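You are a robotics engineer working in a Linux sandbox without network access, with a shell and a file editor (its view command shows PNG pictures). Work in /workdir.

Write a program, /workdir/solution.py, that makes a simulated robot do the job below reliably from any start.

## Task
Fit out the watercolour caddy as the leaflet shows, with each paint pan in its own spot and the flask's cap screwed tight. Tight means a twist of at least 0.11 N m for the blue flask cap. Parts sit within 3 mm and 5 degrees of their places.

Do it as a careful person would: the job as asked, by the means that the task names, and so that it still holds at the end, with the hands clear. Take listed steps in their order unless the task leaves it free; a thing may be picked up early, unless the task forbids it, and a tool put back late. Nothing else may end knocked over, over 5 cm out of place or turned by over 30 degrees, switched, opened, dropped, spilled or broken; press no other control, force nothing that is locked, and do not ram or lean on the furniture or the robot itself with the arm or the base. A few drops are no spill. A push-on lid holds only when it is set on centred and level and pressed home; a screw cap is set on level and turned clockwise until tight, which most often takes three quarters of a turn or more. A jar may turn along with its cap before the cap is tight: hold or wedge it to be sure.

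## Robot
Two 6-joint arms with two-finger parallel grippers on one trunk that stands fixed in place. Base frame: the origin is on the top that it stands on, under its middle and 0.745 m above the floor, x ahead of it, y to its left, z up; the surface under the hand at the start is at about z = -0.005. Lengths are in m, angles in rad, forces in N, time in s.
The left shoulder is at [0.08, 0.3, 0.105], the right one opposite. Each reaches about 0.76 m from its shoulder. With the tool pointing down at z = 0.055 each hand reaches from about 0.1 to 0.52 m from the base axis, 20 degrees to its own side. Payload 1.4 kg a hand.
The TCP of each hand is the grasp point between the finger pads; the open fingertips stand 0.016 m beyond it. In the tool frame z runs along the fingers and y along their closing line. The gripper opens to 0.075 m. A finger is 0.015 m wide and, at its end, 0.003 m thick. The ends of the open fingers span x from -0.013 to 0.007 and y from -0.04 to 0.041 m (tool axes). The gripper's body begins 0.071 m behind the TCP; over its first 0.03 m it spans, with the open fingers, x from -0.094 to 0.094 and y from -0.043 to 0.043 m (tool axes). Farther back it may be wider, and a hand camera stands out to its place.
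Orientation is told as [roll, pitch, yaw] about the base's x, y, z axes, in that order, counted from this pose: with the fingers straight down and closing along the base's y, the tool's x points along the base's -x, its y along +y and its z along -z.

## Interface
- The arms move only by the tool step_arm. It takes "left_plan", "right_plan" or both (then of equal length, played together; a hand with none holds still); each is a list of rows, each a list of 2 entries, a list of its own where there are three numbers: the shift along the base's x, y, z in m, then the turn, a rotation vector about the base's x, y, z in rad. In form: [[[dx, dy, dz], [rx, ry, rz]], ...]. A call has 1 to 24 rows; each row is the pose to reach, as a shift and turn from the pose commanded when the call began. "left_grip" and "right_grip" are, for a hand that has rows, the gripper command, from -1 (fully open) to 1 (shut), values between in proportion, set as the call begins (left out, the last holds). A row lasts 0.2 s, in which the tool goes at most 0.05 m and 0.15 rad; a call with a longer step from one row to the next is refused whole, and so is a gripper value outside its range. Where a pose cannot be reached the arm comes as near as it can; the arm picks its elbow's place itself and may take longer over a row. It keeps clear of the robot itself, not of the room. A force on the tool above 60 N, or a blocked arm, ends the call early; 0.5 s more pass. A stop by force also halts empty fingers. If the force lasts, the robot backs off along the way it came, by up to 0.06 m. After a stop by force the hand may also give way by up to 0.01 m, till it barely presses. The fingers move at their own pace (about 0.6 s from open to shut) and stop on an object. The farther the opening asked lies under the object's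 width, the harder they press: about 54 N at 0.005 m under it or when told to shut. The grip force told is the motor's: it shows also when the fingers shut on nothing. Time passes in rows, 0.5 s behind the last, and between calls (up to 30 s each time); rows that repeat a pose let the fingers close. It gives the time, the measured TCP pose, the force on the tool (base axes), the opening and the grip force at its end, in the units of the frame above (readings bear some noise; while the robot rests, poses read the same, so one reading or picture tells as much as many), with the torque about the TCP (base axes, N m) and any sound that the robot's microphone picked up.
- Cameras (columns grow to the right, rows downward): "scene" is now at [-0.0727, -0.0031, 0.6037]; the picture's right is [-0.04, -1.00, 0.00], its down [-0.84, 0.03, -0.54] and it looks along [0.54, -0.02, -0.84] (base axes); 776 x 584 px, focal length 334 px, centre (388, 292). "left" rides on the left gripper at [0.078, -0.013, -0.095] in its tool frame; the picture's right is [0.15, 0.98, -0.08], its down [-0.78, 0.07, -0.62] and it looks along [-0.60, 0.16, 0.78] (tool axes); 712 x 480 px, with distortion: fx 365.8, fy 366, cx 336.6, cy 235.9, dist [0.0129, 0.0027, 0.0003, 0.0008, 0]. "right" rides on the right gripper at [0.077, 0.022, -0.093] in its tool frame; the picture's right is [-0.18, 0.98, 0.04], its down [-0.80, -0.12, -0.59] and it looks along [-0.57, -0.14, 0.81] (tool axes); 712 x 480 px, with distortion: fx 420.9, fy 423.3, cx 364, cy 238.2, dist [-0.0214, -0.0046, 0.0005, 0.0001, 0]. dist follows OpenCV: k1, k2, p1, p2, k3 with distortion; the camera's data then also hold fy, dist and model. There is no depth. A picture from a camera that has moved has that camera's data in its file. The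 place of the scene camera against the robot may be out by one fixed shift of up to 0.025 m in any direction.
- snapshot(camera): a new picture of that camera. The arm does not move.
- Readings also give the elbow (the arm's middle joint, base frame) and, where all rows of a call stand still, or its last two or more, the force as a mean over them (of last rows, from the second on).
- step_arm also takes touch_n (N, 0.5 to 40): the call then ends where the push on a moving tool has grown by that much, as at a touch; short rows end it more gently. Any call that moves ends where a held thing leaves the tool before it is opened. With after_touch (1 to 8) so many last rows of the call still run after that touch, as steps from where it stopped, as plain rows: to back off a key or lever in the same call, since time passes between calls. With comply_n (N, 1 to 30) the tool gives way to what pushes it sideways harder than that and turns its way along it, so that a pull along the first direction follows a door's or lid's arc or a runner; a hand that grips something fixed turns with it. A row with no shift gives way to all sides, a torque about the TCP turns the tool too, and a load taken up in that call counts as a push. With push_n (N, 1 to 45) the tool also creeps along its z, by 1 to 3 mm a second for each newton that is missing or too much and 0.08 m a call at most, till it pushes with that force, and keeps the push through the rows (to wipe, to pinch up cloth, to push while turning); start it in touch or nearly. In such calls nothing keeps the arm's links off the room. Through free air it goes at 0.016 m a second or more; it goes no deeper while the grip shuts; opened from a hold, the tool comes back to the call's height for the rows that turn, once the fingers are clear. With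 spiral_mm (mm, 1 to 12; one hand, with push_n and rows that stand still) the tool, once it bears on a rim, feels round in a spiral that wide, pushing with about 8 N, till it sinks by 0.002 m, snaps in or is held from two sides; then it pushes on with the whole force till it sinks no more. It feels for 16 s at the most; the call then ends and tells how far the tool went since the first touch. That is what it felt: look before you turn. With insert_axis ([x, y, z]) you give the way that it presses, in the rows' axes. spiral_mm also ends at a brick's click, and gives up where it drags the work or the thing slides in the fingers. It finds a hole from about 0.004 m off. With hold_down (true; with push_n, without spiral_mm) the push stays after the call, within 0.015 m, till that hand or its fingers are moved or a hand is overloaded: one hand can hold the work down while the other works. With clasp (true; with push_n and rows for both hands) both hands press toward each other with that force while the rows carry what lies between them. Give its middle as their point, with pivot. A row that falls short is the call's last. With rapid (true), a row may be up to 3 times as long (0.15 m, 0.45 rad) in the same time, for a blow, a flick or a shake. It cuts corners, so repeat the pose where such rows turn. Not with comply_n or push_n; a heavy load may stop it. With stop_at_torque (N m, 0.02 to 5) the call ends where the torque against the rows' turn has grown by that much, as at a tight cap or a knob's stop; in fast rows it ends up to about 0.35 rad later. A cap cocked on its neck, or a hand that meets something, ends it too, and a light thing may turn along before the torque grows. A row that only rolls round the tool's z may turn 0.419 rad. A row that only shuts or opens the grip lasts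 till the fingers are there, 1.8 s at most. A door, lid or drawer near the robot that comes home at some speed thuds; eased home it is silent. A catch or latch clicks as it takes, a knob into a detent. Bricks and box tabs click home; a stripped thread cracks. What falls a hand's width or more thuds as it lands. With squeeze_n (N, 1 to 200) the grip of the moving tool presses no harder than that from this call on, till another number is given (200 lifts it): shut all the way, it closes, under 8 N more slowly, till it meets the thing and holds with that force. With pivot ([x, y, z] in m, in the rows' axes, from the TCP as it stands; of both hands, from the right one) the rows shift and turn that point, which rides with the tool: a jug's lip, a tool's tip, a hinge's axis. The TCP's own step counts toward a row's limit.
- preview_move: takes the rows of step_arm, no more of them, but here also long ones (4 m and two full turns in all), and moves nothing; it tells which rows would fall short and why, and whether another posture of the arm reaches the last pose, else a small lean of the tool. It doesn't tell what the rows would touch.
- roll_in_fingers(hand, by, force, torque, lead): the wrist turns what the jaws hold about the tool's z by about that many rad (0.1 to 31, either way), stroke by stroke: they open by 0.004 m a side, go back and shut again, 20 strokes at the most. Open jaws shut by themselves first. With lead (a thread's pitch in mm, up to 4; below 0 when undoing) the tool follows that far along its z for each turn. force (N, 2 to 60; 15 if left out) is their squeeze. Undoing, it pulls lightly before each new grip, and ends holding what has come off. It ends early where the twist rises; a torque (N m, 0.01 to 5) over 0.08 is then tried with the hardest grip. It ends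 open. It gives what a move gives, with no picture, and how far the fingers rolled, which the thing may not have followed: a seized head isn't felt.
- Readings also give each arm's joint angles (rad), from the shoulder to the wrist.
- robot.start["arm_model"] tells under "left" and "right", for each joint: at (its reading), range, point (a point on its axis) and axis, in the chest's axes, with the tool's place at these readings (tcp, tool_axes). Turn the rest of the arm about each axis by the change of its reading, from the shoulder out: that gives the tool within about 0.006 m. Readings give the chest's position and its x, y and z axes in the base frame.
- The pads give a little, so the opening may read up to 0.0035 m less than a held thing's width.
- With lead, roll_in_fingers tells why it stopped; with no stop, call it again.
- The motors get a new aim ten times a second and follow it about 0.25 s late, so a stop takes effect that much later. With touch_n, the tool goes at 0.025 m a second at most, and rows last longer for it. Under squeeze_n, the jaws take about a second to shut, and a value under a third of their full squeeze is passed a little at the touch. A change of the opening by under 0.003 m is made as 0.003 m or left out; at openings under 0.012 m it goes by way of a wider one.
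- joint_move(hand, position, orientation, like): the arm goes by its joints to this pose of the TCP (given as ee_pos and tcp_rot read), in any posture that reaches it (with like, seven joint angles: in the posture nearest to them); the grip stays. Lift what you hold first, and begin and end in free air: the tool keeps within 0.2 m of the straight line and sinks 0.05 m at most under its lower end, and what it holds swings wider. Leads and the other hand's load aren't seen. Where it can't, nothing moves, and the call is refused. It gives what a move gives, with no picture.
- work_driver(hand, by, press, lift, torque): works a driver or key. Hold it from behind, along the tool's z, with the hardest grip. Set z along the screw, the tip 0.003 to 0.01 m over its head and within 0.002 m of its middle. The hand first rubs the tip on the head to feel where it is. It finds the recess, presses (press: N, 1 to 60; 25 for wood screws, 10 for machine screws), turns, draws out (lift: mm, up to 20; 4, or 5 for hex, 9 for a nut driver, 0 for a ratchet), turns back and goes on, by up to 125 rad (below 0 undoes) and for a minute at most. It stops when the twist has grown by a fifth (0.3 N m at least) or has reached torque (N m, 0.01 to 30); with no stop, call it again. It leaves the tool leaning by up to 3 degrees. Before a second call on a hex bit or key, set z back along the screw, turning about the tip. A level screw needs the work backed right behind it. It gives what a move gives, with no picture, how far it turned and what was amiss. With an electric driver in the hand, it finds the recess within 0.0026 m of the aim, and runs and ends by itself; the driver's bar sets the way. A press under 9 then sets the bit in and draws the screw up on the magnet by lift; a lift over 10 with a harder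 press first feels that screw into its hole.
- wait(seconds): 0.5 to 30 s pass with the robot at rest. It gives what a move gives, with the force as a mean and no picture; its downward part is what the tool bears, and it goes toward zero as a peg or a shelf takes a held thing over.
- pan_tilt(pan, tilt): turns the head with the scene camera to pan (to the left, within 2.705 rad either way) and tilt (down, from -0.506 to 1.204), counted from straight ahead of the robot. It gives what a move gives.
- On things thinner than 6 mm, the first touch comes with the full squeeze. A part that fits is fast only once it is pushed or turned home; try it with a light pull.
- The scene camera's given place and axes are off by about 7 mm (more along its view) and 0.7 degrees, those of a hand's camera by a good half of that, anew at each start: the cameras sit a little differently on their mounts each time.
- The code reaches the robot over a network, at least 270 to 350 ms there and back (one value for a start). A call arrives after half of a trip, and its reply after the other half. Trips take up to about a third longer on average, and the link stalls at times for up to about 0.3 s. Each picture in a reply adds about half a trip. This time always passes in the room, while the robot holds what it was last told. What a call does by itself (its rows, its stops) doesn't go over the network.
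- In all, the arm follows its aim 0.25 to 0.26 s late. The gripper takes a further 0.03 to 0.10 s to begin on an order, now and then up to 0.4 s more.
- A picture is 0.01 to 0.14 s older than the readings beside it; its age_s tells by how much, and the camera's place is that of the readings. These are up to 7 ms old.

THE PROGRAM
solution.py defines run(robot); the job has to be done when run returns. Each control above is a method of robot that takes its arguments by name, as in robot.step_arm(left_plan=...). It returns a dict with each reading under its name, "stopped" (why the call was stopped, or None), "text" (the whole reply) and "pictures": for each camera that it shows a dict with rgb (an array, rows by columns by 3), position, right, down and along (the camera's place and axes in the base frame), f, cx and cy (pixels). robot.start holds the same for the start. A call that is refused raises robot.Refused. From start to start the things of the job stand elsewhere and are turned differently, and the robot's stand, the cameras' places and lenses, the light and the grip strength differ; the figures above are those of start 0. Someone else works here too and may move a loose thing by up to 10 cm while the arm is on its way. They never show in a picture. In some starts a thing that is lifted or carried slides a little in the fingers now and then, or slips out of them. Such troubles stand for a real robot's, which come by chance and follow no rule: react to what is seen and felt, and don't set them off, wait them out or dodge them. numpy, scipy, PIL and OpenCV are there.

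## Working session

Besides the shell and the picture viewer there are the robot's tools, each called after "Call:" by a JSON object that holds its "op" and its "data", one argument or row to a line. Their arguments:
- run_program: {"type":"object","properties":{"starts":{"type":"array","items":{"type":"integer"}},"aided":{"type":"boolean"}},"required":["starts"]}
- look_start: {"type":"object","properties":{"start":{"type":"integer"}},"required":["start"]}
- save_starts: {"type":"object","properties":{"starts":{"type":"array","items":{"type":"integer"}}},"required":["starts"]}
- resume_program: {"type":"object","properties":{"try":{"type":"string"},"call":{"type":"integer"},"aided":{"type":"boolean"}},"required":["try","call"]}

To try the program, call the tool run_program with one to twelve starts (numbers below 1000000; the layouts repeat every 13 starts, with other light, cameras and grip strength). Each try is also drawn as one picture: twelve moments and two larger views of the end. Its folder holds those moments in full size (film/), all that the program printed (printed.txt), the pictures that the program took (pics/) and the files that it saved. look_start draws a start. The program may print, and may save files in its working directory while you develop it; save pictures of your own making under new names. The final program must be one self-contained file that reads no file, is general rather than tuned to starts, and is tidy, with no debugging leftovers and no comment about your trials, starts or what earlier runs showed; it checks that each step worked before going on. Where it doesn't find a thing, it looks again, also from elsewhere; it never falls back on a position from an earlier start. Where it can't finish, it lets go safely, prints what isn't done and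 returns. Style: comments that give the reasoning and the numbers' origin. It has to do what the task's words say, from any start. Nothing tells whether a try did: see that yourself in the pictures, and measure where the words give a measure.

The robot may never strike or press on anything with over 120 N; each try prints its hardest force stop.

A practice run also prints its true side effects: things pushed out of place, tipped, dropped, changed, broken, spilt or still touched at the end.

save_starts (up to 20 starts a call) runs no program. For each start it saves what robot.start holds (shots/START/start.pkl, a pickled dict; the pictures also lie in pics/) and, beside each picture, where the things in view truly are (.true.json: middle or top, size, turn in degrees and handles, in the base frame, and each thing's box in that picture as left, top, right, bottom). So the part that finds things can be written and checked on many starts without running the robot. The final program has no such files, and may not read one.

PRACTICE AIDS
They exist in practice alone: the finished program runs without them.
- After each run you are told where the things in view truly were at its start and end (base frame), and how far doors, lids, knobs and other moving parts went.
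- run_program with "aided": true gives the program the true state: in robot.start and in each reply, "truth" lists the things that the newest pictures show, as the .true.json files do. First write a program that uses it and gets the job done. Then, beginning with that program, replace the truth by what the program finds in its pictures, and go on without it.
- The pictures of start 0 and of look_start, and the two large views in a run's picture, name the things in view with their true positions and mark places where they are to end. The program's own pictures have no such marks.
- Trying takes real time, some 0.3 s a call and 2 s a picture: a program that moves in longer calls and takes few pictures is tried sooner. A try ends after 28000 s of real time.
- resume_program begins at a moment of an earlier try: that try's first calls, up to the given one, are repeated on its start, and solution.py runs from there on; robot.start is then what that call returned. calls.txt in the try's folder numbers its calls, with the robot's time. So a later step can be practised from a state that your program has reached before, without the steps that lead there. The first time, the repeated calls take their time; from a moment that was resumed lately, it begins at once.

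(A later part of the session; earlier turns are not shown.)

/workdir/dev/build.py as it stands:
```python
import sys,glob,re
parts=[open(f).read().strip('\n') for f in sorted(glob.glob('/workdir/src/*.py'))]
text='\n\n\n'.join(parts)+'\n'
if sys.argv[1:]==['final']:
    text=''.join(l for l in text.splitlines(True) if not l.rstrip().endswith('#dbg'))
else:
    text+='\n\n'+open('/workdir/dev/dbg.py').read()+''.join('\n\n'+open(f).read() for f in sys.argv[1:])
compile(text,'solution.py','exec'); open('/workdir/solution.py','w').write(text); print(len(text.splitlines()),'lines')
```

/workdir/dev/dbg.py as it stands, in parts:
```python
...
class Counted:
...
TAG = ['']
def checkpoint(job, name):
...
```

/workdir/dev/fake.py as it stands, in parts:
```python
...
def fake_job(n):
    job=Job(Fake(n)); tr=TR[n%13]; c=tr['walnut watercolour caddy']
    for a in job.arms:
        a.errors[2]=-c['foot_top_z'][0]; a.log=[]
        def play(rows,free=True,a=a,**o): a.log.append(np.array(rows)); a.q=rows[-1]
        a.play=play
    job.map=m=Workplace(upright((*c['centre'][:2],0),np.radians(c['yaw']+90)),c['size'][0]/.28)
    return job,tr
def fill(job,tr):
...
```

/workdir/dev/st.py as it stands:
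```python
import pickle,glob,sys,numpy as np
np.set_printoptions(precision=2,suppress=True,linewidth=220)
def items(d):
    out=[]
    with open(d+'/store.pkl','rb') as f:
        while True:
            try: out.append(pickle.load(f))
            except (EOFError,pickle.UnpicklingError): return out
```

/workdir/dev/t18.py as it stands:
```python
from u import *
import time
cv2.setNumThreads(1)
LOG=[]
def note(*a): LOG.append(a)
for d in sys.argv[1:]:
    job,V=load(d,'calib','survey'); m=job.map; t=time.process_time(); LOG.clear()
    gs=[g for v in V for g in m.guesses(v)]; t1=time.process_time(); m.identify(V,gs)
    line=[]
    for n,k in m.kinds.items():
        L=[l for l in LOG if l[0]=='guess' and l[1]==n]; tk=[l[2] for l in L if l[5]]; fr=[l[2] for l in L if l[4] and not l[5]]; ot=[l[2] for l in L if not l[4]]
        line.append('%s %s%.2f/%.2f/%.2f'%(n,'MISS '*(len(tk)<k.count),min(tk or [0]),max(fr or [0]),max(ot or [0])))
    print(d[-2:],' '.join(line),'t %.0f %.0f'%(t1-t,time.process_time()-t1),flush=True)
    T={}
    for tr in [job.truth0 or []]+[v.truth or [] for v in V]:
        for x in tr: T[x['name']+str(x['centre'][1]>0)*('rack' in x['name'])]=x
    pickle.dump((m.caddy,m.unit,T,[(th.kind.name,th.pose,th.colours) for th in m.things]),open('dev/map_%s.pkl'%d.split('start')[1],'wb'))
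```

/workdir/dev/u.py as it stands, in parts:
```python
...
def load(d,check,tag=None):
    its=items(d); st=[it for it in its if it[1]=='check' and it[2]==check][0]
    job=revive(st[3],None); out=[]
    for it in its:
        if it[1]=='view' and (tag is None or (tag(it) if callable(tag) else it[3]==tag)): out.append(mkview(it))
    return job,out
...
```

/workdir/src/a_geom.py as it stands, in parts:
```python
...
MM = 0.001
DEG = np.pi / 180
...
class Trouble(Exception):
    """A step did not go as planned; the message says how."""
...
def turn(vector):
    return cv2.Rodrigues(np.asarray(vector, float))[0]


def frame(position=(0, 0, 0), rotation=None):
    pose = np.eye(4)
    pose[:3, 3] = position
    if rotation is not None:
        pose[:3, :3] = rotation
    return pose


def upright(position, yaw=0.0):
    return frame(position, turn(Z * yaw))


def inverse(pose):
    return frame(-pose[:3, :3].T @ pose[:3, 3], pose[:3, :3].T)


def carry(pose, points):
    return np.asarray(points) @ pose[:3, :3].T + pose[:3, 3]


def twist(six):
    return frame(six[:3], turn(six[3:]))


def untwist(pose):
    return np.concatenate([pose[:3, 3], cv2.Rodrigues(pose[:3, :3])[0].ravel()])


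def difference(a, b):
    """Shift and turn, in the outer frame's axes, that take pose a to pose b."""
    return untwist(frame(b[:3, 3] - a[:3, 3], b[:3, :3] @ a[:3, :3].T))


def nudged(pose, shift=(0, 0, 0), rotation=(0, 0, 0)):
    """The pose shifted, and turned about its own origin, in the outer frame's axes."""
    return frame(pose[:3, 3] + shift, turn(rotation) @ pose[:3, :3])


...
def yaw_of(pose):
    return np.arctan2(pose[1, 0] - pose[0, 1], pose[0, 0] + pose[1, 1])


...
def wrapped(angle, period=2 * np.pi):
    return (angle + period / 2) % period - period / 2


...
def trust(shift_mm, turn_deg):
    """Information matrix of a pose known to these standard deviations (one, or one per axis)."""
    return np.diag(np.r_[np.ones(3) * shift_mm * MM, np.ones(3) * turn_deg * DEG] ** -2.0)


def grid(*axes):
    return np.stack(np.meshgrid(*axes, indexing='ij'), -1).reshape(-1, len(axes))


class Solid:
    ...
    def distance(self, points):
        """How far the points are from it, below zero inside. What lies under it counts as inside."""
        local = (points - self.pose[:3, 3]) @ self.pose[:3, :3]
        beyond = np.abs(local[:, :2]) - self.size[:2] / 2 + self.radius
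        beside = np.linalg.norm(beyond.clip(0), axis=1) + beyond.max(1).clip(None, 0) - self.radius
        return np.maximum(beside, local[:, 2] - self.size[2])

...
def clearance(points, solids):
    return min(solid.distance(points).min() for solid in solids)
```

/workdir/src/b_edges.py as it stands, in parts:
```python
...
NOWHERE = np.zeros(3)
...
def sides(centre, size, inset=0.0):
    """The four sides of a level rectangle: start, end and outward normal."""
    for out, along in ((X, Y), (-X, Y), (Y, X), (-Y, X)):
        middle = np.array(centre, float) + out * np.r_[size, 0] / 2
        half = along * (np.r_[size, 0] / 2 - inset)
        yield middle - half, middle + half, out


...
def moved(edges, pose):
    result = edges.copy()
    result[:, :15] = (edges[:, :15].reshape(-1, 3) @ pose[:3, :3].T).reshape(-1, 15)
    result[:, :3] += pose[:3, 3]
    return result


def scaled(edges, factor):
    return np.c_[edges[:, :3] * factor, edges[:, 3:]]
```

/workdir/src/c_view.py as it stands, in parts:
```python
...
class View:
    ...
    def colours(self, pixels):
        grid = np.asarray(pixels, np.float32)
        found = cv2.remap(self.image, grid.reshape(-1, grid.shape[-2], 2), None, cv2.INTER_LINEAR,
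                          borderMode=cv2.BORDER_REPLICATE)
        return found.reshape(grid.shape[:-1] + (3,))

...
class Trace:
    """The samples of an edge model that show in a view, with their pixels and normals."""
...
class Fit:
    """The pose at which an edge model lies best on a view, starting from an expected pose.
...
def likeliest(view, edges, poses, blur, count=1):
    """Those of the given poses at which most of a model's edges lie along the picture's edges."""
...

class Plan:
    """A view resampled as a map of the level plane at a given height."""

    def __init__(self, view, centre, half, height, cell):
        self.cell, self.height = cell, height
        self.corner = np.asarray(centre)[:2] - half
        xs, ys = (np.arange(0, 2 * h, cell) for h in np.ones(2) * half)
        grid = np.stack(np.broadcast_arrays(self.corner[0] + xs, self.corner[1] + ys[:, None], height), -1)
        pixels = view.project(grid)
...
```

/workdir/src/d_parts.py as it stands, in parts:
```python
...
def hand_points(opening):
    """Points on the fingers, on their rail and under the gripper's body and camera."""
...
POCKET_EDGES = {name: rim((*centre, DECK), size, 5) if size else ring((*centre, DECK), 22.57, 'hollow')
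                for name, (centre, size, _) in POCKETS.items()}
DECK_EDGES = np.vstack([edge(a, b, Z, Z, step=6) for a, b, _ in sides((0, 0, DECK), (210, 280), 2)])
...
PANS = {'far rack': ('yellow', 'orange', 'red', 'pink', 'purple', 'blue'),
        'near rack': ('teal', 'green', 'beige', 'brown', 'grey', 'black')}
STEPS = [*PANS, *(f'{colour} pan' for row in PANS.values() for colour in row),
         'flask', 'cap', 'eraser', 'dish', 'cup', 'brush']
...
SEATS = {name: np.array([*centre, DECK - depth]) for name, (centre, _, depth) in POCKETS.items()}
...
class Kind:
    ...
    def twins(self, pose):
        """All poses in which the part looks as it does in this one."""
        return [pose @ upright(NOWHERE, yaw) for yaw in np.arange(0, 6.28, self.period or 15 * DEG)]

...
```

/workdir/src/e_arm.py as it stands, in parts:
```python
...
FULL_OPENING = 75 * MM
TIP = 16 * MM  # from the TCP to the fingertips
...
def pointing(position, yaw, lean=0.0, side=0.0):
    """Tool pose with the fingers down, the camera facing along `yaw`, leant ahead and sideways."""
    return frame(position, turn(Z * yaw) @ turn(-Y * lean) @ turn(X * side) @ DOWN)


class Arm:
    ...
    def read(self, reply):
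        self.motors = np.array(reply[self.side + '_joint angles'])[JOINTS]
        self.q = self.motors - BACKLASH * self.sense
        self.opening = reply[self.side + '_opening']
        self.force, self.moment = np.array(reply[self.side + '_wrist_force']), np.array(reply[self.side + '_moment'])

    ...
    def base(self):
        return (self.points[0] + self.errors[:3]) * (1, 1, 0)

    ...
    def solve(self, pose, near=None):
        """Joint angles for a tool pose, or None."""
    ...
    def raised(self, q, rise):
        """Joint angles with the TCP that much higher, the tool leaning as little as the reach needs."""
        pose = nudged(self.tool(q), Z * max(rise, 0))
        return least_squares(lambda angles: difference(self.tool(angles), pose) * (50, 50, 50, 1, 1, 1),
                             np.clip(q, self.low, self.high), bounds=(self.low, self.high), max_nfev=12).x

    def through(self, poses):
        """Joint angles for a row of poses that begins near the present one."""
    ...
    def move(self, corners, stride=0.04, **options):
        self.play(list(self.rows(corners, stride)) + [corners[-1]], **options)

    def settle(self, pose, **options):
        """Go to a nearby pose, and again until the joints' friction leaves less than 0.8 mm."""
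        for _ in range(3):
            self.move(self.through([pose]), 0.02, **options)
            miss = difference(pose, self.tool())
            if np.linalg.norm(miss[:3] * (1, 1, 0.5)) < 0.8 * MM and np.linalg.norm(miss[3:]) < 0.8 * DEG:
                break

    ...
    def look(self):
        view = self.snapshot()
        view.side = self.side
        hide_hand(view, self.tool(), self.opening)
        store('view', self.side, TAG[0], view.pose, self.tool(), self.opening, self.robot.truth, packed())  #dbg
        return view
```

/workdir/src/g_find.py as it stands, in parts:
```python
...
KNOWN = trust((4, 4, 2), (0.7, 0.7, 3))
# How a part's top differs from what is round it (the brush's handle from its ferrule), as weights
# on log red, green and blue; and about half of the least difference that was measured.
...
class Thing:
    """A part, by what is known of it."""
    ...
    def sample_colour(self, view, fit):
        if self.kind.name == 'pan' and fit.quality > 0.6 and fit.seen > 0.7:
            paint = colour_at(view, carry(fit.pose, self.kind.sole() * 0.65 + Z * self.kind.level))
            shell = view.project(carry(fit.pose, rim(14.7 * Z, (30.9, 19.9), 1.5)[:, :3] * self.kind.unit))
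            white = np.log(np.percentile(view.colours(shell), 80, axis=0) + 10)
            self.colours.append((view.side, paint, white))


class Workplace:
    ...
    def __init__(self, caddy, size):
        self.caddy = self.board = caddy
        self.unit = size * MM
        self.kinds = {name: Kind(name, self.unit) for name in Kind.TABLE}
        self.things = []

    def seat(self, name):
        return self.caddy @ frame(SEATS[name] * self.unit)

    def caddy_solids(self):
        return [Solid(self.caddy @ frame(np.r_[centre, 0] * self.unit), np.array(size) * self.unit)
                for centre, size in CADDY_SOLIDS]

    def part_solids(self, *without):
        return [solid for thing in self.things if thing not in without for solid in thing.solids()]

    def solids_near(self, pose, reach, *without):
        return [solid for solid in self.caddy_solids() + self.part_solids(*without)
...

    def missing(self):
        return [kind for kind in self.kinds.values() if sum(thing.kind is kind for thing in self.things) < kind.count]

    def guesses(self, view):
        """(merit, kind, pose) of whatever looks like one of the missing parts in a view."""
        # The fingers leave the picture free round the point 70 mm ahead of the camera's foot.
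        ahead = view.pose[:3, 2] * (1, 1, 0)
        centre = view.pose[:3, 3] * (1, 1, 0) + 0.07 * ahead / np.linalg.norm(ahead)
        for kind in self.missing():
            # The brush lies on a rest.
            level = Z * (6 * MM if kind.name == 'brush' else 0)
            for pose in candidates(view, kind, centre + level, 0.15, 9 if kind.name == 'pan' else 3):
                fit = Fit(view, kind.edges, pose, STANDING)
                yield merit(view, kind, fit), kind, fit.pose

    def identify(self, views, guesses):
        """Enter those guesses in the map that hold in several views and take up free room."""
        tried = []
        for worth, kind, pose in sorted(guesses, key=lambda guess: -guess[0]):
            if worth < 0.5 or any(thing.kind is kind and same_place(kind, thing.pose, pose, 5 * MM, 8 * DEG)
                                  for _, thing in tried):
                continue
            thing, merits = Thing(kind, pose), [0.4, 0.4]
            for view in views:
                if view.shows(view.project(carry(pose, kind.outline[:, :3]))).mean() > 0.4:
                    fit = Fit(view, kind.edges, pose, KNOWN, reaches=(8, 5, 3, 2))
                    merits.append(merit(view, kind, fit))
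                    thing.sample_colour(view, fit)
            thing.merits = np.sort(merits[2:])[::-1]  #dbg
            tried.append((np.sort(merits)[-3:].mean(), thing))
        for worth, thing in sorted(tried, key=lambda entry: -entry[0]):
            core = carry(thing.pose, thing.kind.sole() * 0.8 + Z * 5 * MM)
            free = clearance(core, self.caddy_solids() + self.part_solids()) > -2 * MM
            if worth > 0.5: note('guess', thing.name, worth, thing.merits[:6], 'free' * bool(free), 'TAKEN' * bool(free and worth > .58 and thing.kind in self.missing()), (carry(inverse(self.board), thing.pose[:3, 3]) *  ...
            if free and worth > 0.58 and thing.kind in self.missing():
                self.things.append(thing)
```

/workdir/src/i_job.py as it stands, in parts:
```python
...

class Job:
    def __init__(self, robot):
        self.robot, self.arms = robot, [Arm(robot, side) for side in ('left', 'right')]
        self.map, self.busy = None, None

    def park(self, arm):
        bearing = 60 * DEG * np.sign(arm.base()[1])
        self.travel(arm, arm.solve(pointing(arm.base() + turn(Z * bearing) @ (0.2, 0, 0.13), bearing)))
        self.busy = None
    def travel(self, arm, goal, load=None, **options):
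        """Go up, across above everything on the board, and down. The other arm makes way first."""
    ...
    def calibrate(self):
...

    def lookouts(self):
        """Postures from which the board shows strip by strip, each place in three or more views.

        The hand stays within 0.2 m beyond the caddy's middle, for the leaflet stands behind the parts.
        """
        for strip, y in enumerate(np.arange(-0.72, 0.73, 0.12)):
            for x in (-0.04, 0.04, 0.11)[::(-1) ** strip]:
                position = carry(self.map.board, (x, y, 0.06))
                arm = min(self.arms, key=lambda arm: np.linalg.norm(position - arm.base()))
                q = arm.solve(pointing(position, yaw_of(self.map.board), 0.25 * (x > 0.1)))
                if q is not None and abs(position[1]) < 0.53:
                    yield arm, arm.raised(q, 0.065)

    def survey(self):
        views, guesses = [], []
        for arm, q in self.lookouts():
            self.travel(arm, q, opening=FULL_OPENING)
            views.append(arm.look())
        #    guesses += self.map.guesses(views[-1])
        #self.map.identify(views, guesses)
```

```bash
cd /workdir; sed -i 's/^def note(\*a): LOG.append(a)/import u; u.note=lambda *a: LOG.append(a)/' dev/t18.py; cat > dev/t19.py <<'E'
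from u import *
NAMES=[c for r in PANS.values() for c in r]; D={}
for f in sorted(glob.glob('dev/map_*.pkl')):
    caddy,unit,T,things=pickle.load(open(f,'rb')); c=T['walnut watercolour caddy']
    W=caddy@inverse(upright((*c['centre'][:2],0),np.radians(c['yaw']+90))); rows=[]
    for n in NAMES:
        if n+' paint pan' not in T: continue
        p=carry(W,T[n+' paint pan']['centre'])
        for k,pose,col in things:
            if k=='pan' and np.linalg.norm(pose[:2,3]-p[:2])<.018 and col: rows.append((n,col))
    D[f]=rows
def feat(col,white):
    rel=np.array([p-white[s] for s,p,w in col]); return rel[np.argsort(rel.min(1))[:1]].mean(0)
F={}
for f,rows in D.items():
    white={s:np.median([w for n,col in rows for ss,p,w in col if ss==s],0) for s in('left','right')}
    F[f]=[(n,feat(col,white)) for n,col in rows]; print(f[-6:-4],len(rows),np.exp(white['left']).round(),np.exp(white['right']).round())
M={}
for n in NAMES:
    a=np.exp([x for r in F.values() for m,x in r if m==n]); M[n]=np.median(a,0); print(n.ljust(7),len(a),M[n].round(2),'min',a.min(0).round(2),'max',a.max(0).round(2))
pickle.dump(D,open('dev/colours.pkl','wb'))
E
python3 dev/t19.py | head -40
```

```text
39 12 [210. 195. 202.] [191. 174. 168.]
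40 12 [200. 200. 189.] [192. 177. 159.]
41 12 [248. 217. 208.] [208. 204. 185.]
42 10 [208. 184. 186.] [188. 148. 133.]
43 12 [249. 211. 184.] [211. 209. 214.]
44 12 [256. 227. 210.] [193. 169. 175.]
45 11 [203. 185. 188.] [219. 207. 206.]
47 12 [223. 213. 195.] [187. 188. 186.]
48 11 [214. 185. 165.] [258. 257. 251.]
49 12 [239. 207. 201.] [188. 194. 178.]
yellow  10 [1.1  1.01 0.26] min [0.99 0.95 0.14] max [1.35 1.1  0.41]
orange  9 [1.06 0.63 0.26] min [0.86 0.53 0.14] max [1.21 0.71 0.45]
red     9 [0.91 0.33 0.28] min [0.78 0.26 0.19] max [1.03 0.39 0.4 ]
pink    10 [0.99 0.64 0.86] min [0.84 0.49 0.74] max [1.05 0.78 0.98]
purple  10 [0.54 0.34 0.79] min [0.49 0.29 0.67] max [0.69 0.52 0.89]
blue    9 [0.28 0.4  0.86] min [0.25 0.37 0.8 ] max [0.35 0.44 0.93]
teal    10 [0.27 0.74 0.8 ] min [0.17 0.67 0.67] max [0.53 0.89 0.91]
green   10 [0.37 0.67 0.34] min [0.3  0.64 0.23] max [0.43 0.7  0.42]
beige   10 [0.96 0.82 0.5 ] min [0.83 0.68 0.42] max [1.11 0.91 0.62]
brown   9 [0.56 0.38 0.3 ] min [0.45 0.35 0.26] max [0.61 0.44 0.39]
grey    10 [0.59 0.67 0.76] min [0.52 0.61 0.68] max [0.68 0.74 0.8 ]
black   10 [0.3  0.3  0.31] min [0.23 0.24 0.23] max [0.4  0.38 0.36]
```

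```bash
cd /workdir; cat >> dev/t19.py <<'E'
for wl in (.3,.5,1):
  out=[]
  for f,r in F.items():
    X_=np.exp([x for n,x in r]); N=np.array([M[n] for n,x in r]); d=X_[:,None]-N; C=((d-d.mean(2,keepdims=True)*(1-wl))**2).sum(2)
    d=N[:,None]-N; C0=((d-d.mean(2,keepdims=True)*(1-wl))**2).sum(2)+np.eye(len(r))*1e-9
    S=(C+C.T-np.diag(C)[:,None]-np.diag(C))/(2*C0)+np.eye(len(r))*9; i,j=np.unravel_index(S.argmin(),S.shape)
    out.append('%.2f %s/%s %d %.2f'%(S.min(),r[i][0][:3],r[j][0][:3],(C.argmin(1)!=np.arange(len(r))).sum(),np.diag(C).max()**.5))
  print('W',wl,' | '.join(out))
E
python3 dev/t19.py | grep '^W'
```

```text
W 0.3 0.80 red/pin 0 0.12 | 0.49 pur/gre 1 0.18 | 0.49 ora/bei 1 0.15 | 0.76 bei/gre 0 0.21 | 0.64 yel/bei 0 0.12 | 0.89 gre/bla 0 0.22 | 0.66 bei/bla 0 0.09 | 0.45 bro/bla 0 0.18 | 0.61 ora/bei 1 0.17 | 0.75 ora/bei 0 0.12
W 0.5 0.76 red/pin 0 0.13 | 0.44 pur/gre 2 0.19 | 0.61 ora/bei 0 0.16 | 0.74 bei/gre 0 0.21 | 0.64 yel/bei 0 0.12 | 0.89 gre/bla 0 0.23 | 0.65 bro/bla 0 0.10 | 0.54 bro/bla 0 0.18 | 0.65 ora/bei 1 0.17 | 0.74 bei/ora 0 0.12
W 1 0.60 pin/pur 0 0.23 | 0.27 pur/gre 2 0.29 | 0.53 pin/gre 0 0.21 | 0.66 bei/gre 0 0.21 | 0.62 yel/bei 0 0.13 | 0.87 ora/bro 0 0.28 | 0.54 bro/bla 0 0.15 | 0.66 tea/bro 0 0.20 | 0.73 gre/bro 1 0.21 | 0.70 ora/bei 0 0.14
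```

```bash
cd /workdir; python3 - <<'E'
s=open('src/c_view.py').read()
s=s.replace('''class Plan:''','''def offsets(shifts, turns):
    """All combinations of these shifts (mm) along and turns (degrees) about x, y and z, as poses."""
    return np.array([twist(step) for step in grid(*shifts, *turns) * np.repeat((MM, DEG), 3)])


def search(view, edges, expected, prior, blockers, around):
    """The best fit from the expected pose and from the likeliest of the offsets around it."""
    starts, visible = [expected], edges[Trace(view, edges, expected, blockers).index]
    if len(visible) > 5:
        starts += likeliest(view, visible, expected @ around, 1.5, 3)
    return max((Fit(view, edges, expected, prior, blockers, start) for start in starts), key=lambda fit: fit.quality)


class Plan:''')
open('src/c_view.py','w').write(s)

s=open('src/g_find.py').read()
s=s.replace('''# How a part's top differs''','''NEARBY = offsets((np.arange(-9, 9.1, 1.5), np.arange(-9, 9.1, 1.5), 0), (0, 0, (-3, -1.5, 0, 1.5, 3)))
# Red, green and blue of each paint as a share of the pan's white shell, seen without glare.
PAINTS = {'yellow': (1.1, 1.0, 0.26), 'orange': (1.06, 0.63, 0.26), 'red': (0.91, 0.33, 0.28),
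          'pink': (0.99, 0.64, 0.86), 'purple': (0.54, 0.34, 0.79), 'blue': (0.28, 0.4, 0.86),
          'teal': (0.27, 0.74, 0.8), 'green': (0.37, 0.67, 0.34), 'beige': (0.96, 0.82, 0.5),
          'brown': (0.56, 0.38, 0.3), 'grey': (0.59, 0.67, 0.76), 'black': (0.3, 0.3, 0.31)}
# How a part's top differs''')
s=s.replace("6 * MM if kind.name == 'brush'","5 * MM if kind.name == 'brush'")
s=s.replace("if worth > 0.5: note('guess'","if worth > 0.5 and free: note('guess'")
s+='''        self.name_pans()

    def name_pans(self):
        """Share out the colours among the loose pans. Glare only adds white, so a pan's darkest view counts."""
        pans = [thing for thing in self.things if thing.colours]
        loose = [pan for pan in pans if not pan.seated]
        names = [name for name in PAINTS if not any(pan.seated and pan.name == f'{name} pan' for pan in pans)]
        white = lambda camera: np.median([shell for pan in pans for side, _, shell in pan.colours if side == camera], 0)
        costs = np.zeros((len(loose), len(names)))
        for row, pan in zip(costs, loose):
            colour = min((np.exp(paint - white(side)) for side, paint, _ in pan.colours), key=min)
            miss = colour - [PAINTS[name] for name in names]
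            # Shade changes the brightness more than the hue, so brightness counts half.
            row[:] = ((miss - 0.5 * miss.mean(1, keepdims=True)) ** 2).sum(1)
        for row, column in zip(*linear_sum_assignment(costs)):
            loose[row].name = f'{names[column]} pan'

    def track(self, view, thing):
        """Correct a loose part's pose from a close view. Returns the fit."""
        fit = search(view, thing.kind.edges, thing.pose, KNOWN, self.part_solids(thing), NEARBY)
        note('track', thing.name, fit.quality, fit.seen, (difference(thing.pose, fit.pose) * 1e3).round(1))  #dbg
        if fit.quality > 0.5 and fit.seen > 0.3:
            thing.pose = upright(fit.pose[:3, 3], yaw_of(fit.pose))
            thing.sample_colour(view, fit)
        return fit

    def track_caddy(self, view):
        """The caddy's pose as this view shows it, by its own edges and those of the parts in it."""
        seated = [thing for thing in self.things if thing.seated]
        empty = [edges for name, edges in POCKET_EDGES.items() if all(thing.name != name for thing in seated)]
        models = [(None, scaled(np.vstack([DECK_EDGES] + empty), self.unit))]
        for thing in seated:
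            above_rim = thing.kind.edges[:, 2] > thing.kind.depth + MM
            models.append((thing, moved(thing.kind.edges[above_rim], inverse(self.caddy) @ thing.pose)))
        edges = np.vstack([model[Trace(view, model, self.caddy, self.part_solids(owner)).index] for owner, model in models])
        fit = search(view, edges, self.caddy, trust((5, 5, 2.5), (0.8, 0.8, 3)), (), NEARBY)
        note('caddy', fit.quality, fit.count, (difference(self.caddy, fit.pose) * 1e3).round(1))  #dbg
        if fit.quality < 0.45 or fit.count < 30:
            raise Trouble('the caddy is not where it was')
        self.move_caddy(upright(fit.pose[:3, 3] * (1, 1, 0), yaw_of(fit.pose)))
        return fit.pose

    def move_caddy(self, pose):
        for thing in self.things:
            if thing.seated:
                thing.pose = pose @ inverse(self.caddy) @ thing.pose
        self.caddy = pose
'''
open('src/g_find.py','w').write(s)
E
cat > src/h_plan.py <<'E'
# ---------------------------------------------------------------- choosing how to take and set a part

# `tool` is the tool's pose in the part's frame, `width` what lies between the fingers.
Grip = namedtuple('Grip', 'tool width cost')
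# An arm holding a part at `pose`; `gap` is how far each open finger stands off the part there.
Stance = namedtuple('Stance', 'cost arm grip pose gap')
HOVER = 28 * MM  # the hand comes and goes straight over this height at least
TAKING_GAPS, LEAVING_GAPS = np.array([6, 4.5, 3, 2]) * MM, np.array([4, 2.5]) * MM


def by_cost(options):
    return sorted(filter(None, options), key=lambda option: option[0])


def grips(kind):
    """Ways to hold a part across two opposite sides. A tool that leans about that line reaches elsewhere."""
    for quarter in range(round(kind.period / (90 * DEG)) or 1):
        width = kind.box[1 - quarter % 2]
        for lean in (0, 0.25, -0.25, 0.5, -0.5) if width < FULL_OPENING - 12 * MM else ():
            # The fingertips are 7 mm wide to either side; the lower corner keeps its height.
            tips = pointing(Z * (kind.tips + 7 * MM * abs(np.sin(lean))), quarter * 90 * DEG, lean)
            yield Grip(tips @ frame(-TIP * Z), width, 10 * lean ** 2)


def stance(arm, kind, poses, grip, solids, gaps):
    """The cheapest stance at any of the poses, or None. Room of 3 mm or a leeway of 0.06 rad cost 1 each."""
    options = []
    for pose in poses if np.linalg.norm(poses[0][:3, 3] - arm.base()) < 0.6 else ():
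        tool = pose @ grip.tool
        q = arm.solve(tool)
        above = None if q is None else arm.solve(nudged(tool, HOVER * Z), q)
        if above is not None:
            # What the part stands in or on is always close under the fingertips; 5 mm higher it is not.
            room, gap = max((min(gap, clearance(carry(tool, hand_points(grip.width + 2 * gap)) + 5 * MM * Z, solids)), gap)
                            for gap in gaps)
            leeway = min(arm.leeway(q), arm.leeway(above))
            if room > 0.8 * MM:
                options.append(Stance(grip.cost + (3 * MM / room) ** 2 + 0.06 / leeway, arm, grip, pose, gap))
    return min(options, key=lambda option: option.cost, default=None)


class Planner:
    """Plans the way of one part on the present map."""

    def __init__(self, workplace, arms, thing):
        self.map, self.arms, self.thing, self.kind = workplace, arms, thing, thing.kind

    def stance(self, arm, pose, grip, gaps):
        return stance(arm, self.kind, self.kind.twins(pose), grip, self.map.solids_near(pose, 0.12, self.thing), gaps)

    def free_places(self):
        """Poses with 20 mm of free board all round, first those that both arms reach best.

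        They lie among the places where things first stood, for only there is surely board.
        """
        spots = [spot for spot in grid(np.arange(0.1, 0.5, 0.02), np.arange(-0.5, 0.5, 0.02), [0])
                 if cv2.pointPolygonTest(self.map.area, tuple(spot[:2]), True) > 0.02]
        solids = self.map.caddy_solids() + self.map.part_solids(self.thing)
        for spot in sorted(spots, key=lambda spot: max(np.linalg.norm(spot - arm.base()) for arm in self.arms)):
            for yaw in np.arange(0, self.kind.period or 1e-3, 15 * DEG) if clearance(spot[None], solids) > 0.02 else ():
                sole = carry(upright(spot, yaw), self.kind.sole())
                if clearance(sole, solids) > 0.02 and all(cv2.pointPolygonTest(self.map.area, tuple(point[:2]), False) > 0
                                                          for point in sole[[0, -1]]):
                    yield upright(spot, yaw)

    def stopover(self, arm, grip, onward=None):
        """A stance to put the part down on the board, where the stance `onward` can take over."""
        options = []
        for pose in self.free_places():
            put = self.stance(arm, pose, grip, LEAVING_GAPS)
            take = put and (self.stance(onward.arm, pose, onward.grip, TAKING_GAPS) if onward else put)
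            if take:
                options.append((put.cost + take.cost, put))
            if len(options) == 12:
                break
        return by_cost(options)[0][1] if options else None

    def route(self, seat):
        """Stances to take the part and to set it, and whether the second is the seat or a stopover."""
        takes, sets, direct = [], [], []
        for arm in self.arms:
            for grip in grips(self.kind):
                takes.append(self.stance(arm, self.thing.pose, grip, TAKING_GAPS))
                sets.append(self.stance(arm, seat, grip, LEAVING_GAPS))
                if takes[-1] and sets[-1]:
                    direct.append((takes[-1].cost + sets[-1].cost, takes[-1], sets[-1], True))
        # A stopover allows another arm and another grip at the seat, for the price of handling twice.
        relayed = [(take.cost + put.cost + 2.5, take, put, False) for take in by_cost(takes)[:2] for put in by_cost(sets)[:2]]
        for _, take, put, final in by_cost(direct + relayed):
            put = put if final else self.stopover(take.arm, take.grip, put)
            if put:
                return take, put, final
        raise Trouble(f'no arm can take the {self.thing.name} to its seat')
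E
python3 - <<'E'
s=open('/workdir/src/a_geom.py').read()
s=s.replace("return min(solid.distance(points).min() for solid in solids)","return min((solid.distance(points).min() for solid in solids), default=np.inf)")
open('/workdir/src/a_geom.py','w').write(s)
s=open('/workdir/src/g_find.py').read()
s=s.replace("        self.things = []\n","        self.things, self.area = [], None\n")
s=s.replace('''    def missing(self):''','''    def outline_area(self):
        """Note the part of the board that things stand on."""
        corners = grid((-105, 105), (-140, 140), [0]) * self.unit
        points = [carry(self.caddy, corners)] + [carry(thing.pose, thing.kind.sole()) for thing in self.things]
        self.area = cv2.convexHull(np.vstack(points)[:, :2].astype(np.float32))

    def missing(self):''')
open('/workdir/src/g_find.py','w').write(s)
E
cat > dev/t20.py <<'E'
from fake import *
import time
for n in map(int,sys.argv[1:]):
    job,tr=fake_job(n); m=job.map; f='dev/map_%d.pkl'%(39+n)
    if os.path.exists(f):
        caddy,unit,T,things=pickle.load(open(f,'rb')); tr={k:v for k,v in tr.items() if 'paint' in k}
        m.things=[Thing(m.kinds[k],m.caddy@inverse(caddy)@p) for k,p,_ in things if k!='pan']
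    fill(job,tr); m.outline_area(); out=[]; t=time.time()
    for name in STEPS:
        th=max((t for t in m.things if not t.seated and t.name in(name,name.split()[-1])),key=lambda t:t.pose[1,3]); s=''
        for i in range(3):
            try: a,b,final=Planner(m,job.arms,th).route(m.seat(name))
            except Trouble as e: s+='FAIL'; break
            s+=a.arm.side[0].upper()+('~%.1f'%a.grip.cost if a.grip.cost else '')+('n' if th.kind.name=='pan' and a.grip.width<.025 else '')+(('(%.1f,%.1f)'%(a.cost,b.cost)) if max(a.cost,b.cost)>1.7 else ''); th.pose=b.pose
            if final: break
        th.pose=m.seat(name); th.seated=True; out.append(name[:3]+':'+s)
    print(n,' '.join(out),'%.0fs'%(time.time()-t))
E
export OMP_NUM_THREADS=1 OPENBLAS_NUM_THREADS=1; (python3 dev/t20.py 0 1 2 3 4 5 & python3 dev/t20.py 6 7 8 9 10 11 12; wait) 2>&1 | head -40
```

```text
6 far:L nea:RL yel:L ora:L red:L pin:L~0.6 pur:L blu:L tea:Ln gre:L bei:L bro:L~0.6 gre:L bla:L fla:RL cap:RL era:RL dis:RL cup:R~0.6 bru:L 5s
7 far:L nea:RL yel:RL ora:L red:L pin:L pur:RnL blu:R~0.6 tea:RnL gre:L bei:RL bro:R~0.6(1.0,1.9) gre:L bla:L fla:R cap:R era:R dis:RL cup:R bru:L 4s
Traceback (most recent call last):
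  File "/workdir/dev/t20.py", line 10, in <module>
    th=max((t for t in m.things if not t.seated and t.name in(name,name.split()[-1])),key=lambda t:t.pose[1,3]); s=''
ValueError: max() iterable argument is empty
0 far:L nea:RL yel:L~0.6n ora:L red:L pin:RL pur:RL blu:L tea:L gre:RL bei:L bro:L gre:R~0.6(1.0,1.8) bla:R~0.6 fla:R~0.6 cap:R~0.6 era:R~0.6 dis:RL cup:R bru:L 5s
1 far:L nea:R~0.6 yel:RnL ora:L red:L pin:RL pur:L blu:L tea:L gre:RL bei:RnL bro:L~0.6 gre:L bla:R~0.6 fla:R cap:R era:R dis:RL cup:R bru:L 4s
2 far:L nea:RL yel:L~0.6n ora:L red:L pin:L pur:L blu:RnL tea:RnL gre:L~0.6 bei:RnL bro:L gre:L bla:RL fla:R~0.6 cap:R~0.6(1.0,2.3) era:RL dis:RL cup:R bru:L 5s
3 far:L nea:RL yel:RnL ora:L~0.6 red:L~0.6nL pin:RnL pur:L blu:L~0.6 tea:L gre:L bei:L~0.6 bro:L gre:L bla:L fla:R~0.6 cap:R~0.6(1.0,1.7) era:RL dis:RL cup:R bru:L 4s
Traceback (most recent call last):
  File "/workdir/dev/t20.py", line 10, in <module>
    th=max((t for t in m.things if not t.seated and t.name in(name,name.split()[-1])),key=lambda t:t.pose[1,3]); s=''
ValueError: max() iterable argument is empty
```

```bash
cd /workdir; sed -i "s/tr={k:v for k,v in tr.items() if 'paint' in k}/tr={k:v for k,v in {**tr,**T}.items() if 'paint' in k}/; s/^        th=max((t for t in m.things if not t.seated and t.name in(name,name.split()\[-1\])),key=lambda t:t.pose\[1,3\]); s=''/        th=max((t for t in m.things if not t.seated and t.name in(name,name.split()[-1])),key=lambda t:t.pose[1,3],default=None); s=''\n        if not th: continue/" dev/t20.py
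python3 - <<'E'
s=open('/workdir/src/i_job.py').read()
a=s.index('    def lookouts')
s=s[:a]+'''    def lookouts(self):
        """Postures from which the board shows row by row, each place in three or more views.

        The near row is seen from the side, where the picture is wider. In the far row the tool leans
        so that the hand stays within 0.2 m beyond the caddy's middle, for the leaflet stands behind the parts.
        """
        for arm in sorted(self.arms, key=lambda arm: arm is not self.busy):
            for row, (x, yaws, lean) in enumerate(((-0.03, (-80, 80), 0), (0.02, (0,), 0), (0.11, (0,), 0.25))):
                for y in np.arange(-0.72, 0.73, 0.12)[::(-1) ** row] + 0.06 * (row % 2):
                    position = carry(self.map.board, (x, y, 0.06))
                    postures = [arm.solve(pointing(position, yaw_of(self.map.board) + yaw * DEG, lean)) for yaw in yaws]
                    postures = [q for q in postures if q is not None]
                    if postures and 0 < position[1] * np.sign(arm.base()[1]) < 0.53:
                        yield arm, arm.raised(postures[0], 0.065)

    def survey(self):
        views, guesses = [], []
        for arm, q in self.lookouts():
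            self.travel(arm, q, opening=FULL_OPENING)
            views.append(arm.look())
            guesses += self.map.guesses(views[-1])
        self.map.identify(views, guesses)
        self.map.outline_area()

    def hover(self, stance, thing, loaded):
        """Go above a stance, high enough to clear all around by 12 mm, and take a picture."""
        arm, tool = stance.arm, stance.pose @ stance.grip.tool
        points = carry(tool, hand_points(stance.grip.width if loaded else FULL_OPENING))
        if loaded:
            points = np.vstack([points, carry(stance.pose, thing.kind.sole())])
        solids = self.map.solids_near(stance.pose, 0.15, thing if loaded else None)
        rise = HOVER
        while clearance(points + rise * Z, solids) < 12 * MM:
            rise += 2 * MM
        self.travel(arm, arm.raised(arm.solve(tool), rise), thing if loaded else None, opening=None if loaded else FULL_OPENING)
        return arm.look()

    def take(self, thing, stance):
        arm, grip, kind = stance.arm, stance.grip, thing.kind
        TAG[0] = 'take ' + thing.name  #dbg
        view = self.hover(stance, thing, False)
        fit = self.map.track(view, thing)
        if fit.quality < 0.5:
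            raise Trouble(f'the {thing.name} is not where it was')
        for other in self.map.things:
            if other is not thing and not other.seated and clearance(thing.pose[None, :3, 3], other.solids()) < 0.045:
                self.map.track(view, other)
        stance = Planner(self.map, self.arms, thing).stance(arm, thing.pose, grip, TAKING_GAPS, stance.pose)
        if not stance:
            raise Trouble(f'there is no room for the fingers at the {thing.name}')
        tool = stance.pose @ grip.tool
        arm.settle(nudged(tool, Z * min(HOVER, kind.box[2] - kind.tips + 5 * MM)), opening=grip.width + 2 * stance.gap)
        arm.move(arm.through([tool]), 0.008, free=False)
        if arm.tool()[2, 3] - tool[2, 3] > 3 * MM:
            raise Trouble(f'the fingers did not get down beside the {thing.name}')
        arm.grip(0, squeeze_n=SQUEEZE)
        if not -4.5 * MM < arm.opening - grip.width < 2 * MM:
            raise Trouble(f'the fingers did not close on the {thing.name}')
        # The fingers centre and square the part; along them it stays where it stood.
        stray = untwist(inverse(arm.tool()) @ tool) * (1, 0, 1, 0, 1, 0)
        note('stray', (stray * 1e3).round(1), 'gap', stance.gap, 'cost', stance.cost, 'dw %.1f' % ((arm.opening - grip.width) * 1e3))  #dbg
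        self.held = twist(stray) @ inverse(grip.tool)

    def sight(self, view, thing, stance, name):
        """Measure in one picture how the part lies in the fingers and where its seat is."""
        arm = stance.arm
        fit = search(view, moved(thing.kind.edges, self.held), arm.tool(), IN_HAND, (), SLIPS)
        note('held', thing.name, fit.quality, fit.seen, (untwist(inverse(arm.tool()) @ fit.pose) * 1e3).round(1))  #dbg
        if fit.quality > 0.4:
            self.held = inverse(arm.tool()) @ fit.pose @ self.held
        thing.pose = arm.tool() @ self.held
        seat = self.map.track_caddy(view) @ frame(SEATS[name] * self.map.unit)
        # The turn about the vertical that was planned among the part's twins.
        turned = yaw_of(inverse(seat) @ stance.pose)
        return seat @ upright(NOWHERE, turned - (wrapped(turned, thing.kind.period) if thing.kind.period else 0))

    def insert(self, thing, stance, name):
        arm, kind = stance.arm, thing.kind
        TAG[0] = 'insert ' + name  #dbg
        seat = self.sight(self.hover(stance, thing, True), thing, stance, name)
        corner = seat[:3, :3].T @ self.map.caddy[:3, :3] @ (1, 1, 0) * (1, 1, 0) * (kind.name not in ('brush', 'cap'))
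        low_point = corner * kind.box / 2 * (1 if kind.period else 0.707)
        tilt = np.cross(Z, corner * np.maximum(2 * MM / kind.box, 1.2 * DEG))

        def tool(ahead, height, tilted):
            return seat @ frame(low_point + corner * ahead + Z * height, turn(tilt * tilted)) @ frame(-low_point) @ inverse(self.held)

        def where(tag):
            e = inverse(seat) @ arm.tool() @ self.held
            note('  at', tag, ((carry(e, low_point) - low_point) * np.r_[np.sign(corner[:2]), 1] * 1e3).round(1), (untwist(e)[3:] / DEG).round(1), arm.force)
        arm.settle(tool(-2 * MM, kind.depth + 4 * MM, 1)); where('ready')
        seat = self.sight(arm.look(), thing, stance, name); where('seen')
        arm.move(arm.through([tool(-2 * MM, kind.depth - 4 * MM, 1)]), 0.004, free=False); where('down')
        arm.move(arm.through([tool(2.5 * MM, kind.depth - 4 * MM, 1)]), 0.003, free=False); where('drag')
        arm.move(arm.through([tool(1 * MM, kind.depth - 4.5 * MM, 0)]), 0.01, free=False); where('level')
        arm.move(arm.through([tool(0, -3 * MM, 0)]), 0.004, free=False); where('press')
        arm.grip(stance.grip.width + 2 * stance.gap); where('open')
        arm.move([arm.raised(arm.q, HOVER)], 0.015)
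        arm.grip(FULL_OPENING)
        thing.pose, thing.name = self.map.seat(name), name
        TAG[0] = 'check ' + name  #dbg
        view = arm.look()
        seat = self.map.track_caddy(view) @ frame(SEATS[name] * self.map.unit)
        fit = search(view, kind.edges[kind.edges[:, 2] > kind.depth * (kind.name not in ('brush', 'cap'))], seat, trust((4, 4, 1), (1, 1, 3)), self.map.part_solids(thing), NEARBY)
        note('SEATED', name, fit.quality, fit.seen, (untwist(inverse(seat) @ fit.pose) * 1e3).round(1), [(t['foot_top_z'], t['tilt']) for t in self.robot.truth or () if name.split()[0] in t['name'] or 'caddy' in t['name']])
        thing.pose, thing.seated = self.map.seat(name), True

    def fit_in(self, name):
        thing = min((thing for thing in self.map.things if not thing.seated and thing.name in (name, name.split()[-1])),
                    key=lambda thing: np.linalg.norm(thing.pose[:3, 3] - self.map.seat(name)[:3, 3]))
        for _ in range(3):
            take, put, final = Planner(self.map, self.arms, thing).route(self.map.seat(name))
            note('ROUTE', name, take.arm.side, final, take.cost, put.cost, take.grip.cost, take.grip.width)  #dbg
            self.take(thing, take)
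            if final:
                self.insert(thing, put, name)
                return
            tool = put.pose @ inverse(self.held)
            self.travel(put.arm, put.arm.solve(nudged(put.pose @ put.grip.tool, 10 * MM * Z)), thing)
            put.arm.move(put.arm.through([nudged(tool, -2.5 * MM * Z)]), 0.005, free=False)
            put.arm.grip(put.grip.width + 2 * put.gap)
            put.arm.move([put.arm.raised(put.arm.q, HOVER)], 0.015)
            thing.pose = put.pose
'''
s=s.replace('class Job:','''SQUEEZE = 25
IN_HAND = trust((2, 0.7, 2), (0.7, 4, 0.7))
SLIPS = offsets((np.arange(-6, 6.1), 0, np.arange(-6, 6.1)), (0, np.arange(-12, 12.1, 3), 0))


class Job:''')
open('/workdir/src/i_job.py','w').write(s)
s=open('/workdir/src/h_plan.py').read()
s=s.replace('''    def stance(self, arm, pose, grip, gaps):
        return stance(arm, self.kind, self.kind.twins(pose), grip, self.map.solids_near(pose, 0.12, self.thing), gaps)
''','''    def stance(self, arm, pose, grip, gaps, like=None):
        """The best stance for the part at this pose; with `like`, turned much as in that one."""
        poses = [twin for twin in self.kind.twins(pose) if like is None or abs(yaw_of(inverse(like) @ twin)) < 20 * DEG]
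        return poses and stance(arm, self.kind, poses, grip, self.map.solids_near(pose, 0.12, self.thing), gaps)
''')
open('/workdir/src/h_plan.py','w').write(s)
E
cat > dev/x3.py <<'E'
def run(robot):
    cv2.setNumThreads(1)
    job = Job(Counted(robot)); job.calibrate(); checkpoint(job, 'calib')
    TAG[0] = 'survey'; job.survey(); checkpoint(job, 'survey')
    for name in STEPS[:5] + ['flask']:
        job.fit_in(name); checkpoint(job, name)
E
python3 dev/build.py dev/x3.py; python3 dev/fake.py | head -13
```

```text
1389 lines
0 left 13 161 X 189 z 106 lee 0.03 right 13 148 X 191 z 107 lee 0.06
1 left 13 164 X 190 z 106 lee 0.00 right 10 118 X 190 z 108 lee 0.09
2 left 13 161 X 191 z 108 lee 0.02 right 13 148 X 189 z 106 lee 0.00
3 left 13 158 X 189 z 107 lee 0.06 right 13 148 X 189 z 108 lee 0.12
4 left 12 149 X 189 z 108 lee 0.10 right 13 147 X 189 z 106 lee 0.02
5 left 13 179 X 189 z 108 lee 0.03 right 13 147 X 189 z 106 lee 0.04
6 left 14 165 X 205 z 108 lee 0.02 right 12 120 X 188 z 107 lee 0.00
7 left 12 151 X 189 z 106 lee 0.03 right 14 157 X 190 z 107 lee 0.06
8 left 13 181 X 189 z 106 lee 0.07 right 13 148 X 190 z 107 lee 0.06
9 left 13 178 X 189 z 108 lee 0.09 right 14 136 X 191 z 108 lee 0.00
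10 left 12 149 X 189 z 108 lee 0.13 right 13 148 X 189 z 106 lee 0.00
11 left 13 161 X 188 z 106 lee 0.06 right 14 157 X 190 z 108 lee 0.09
12 left 14 189 X 189 z 108 lee 0.08 right 13 147 X 189 z 106 lee 0.07
```

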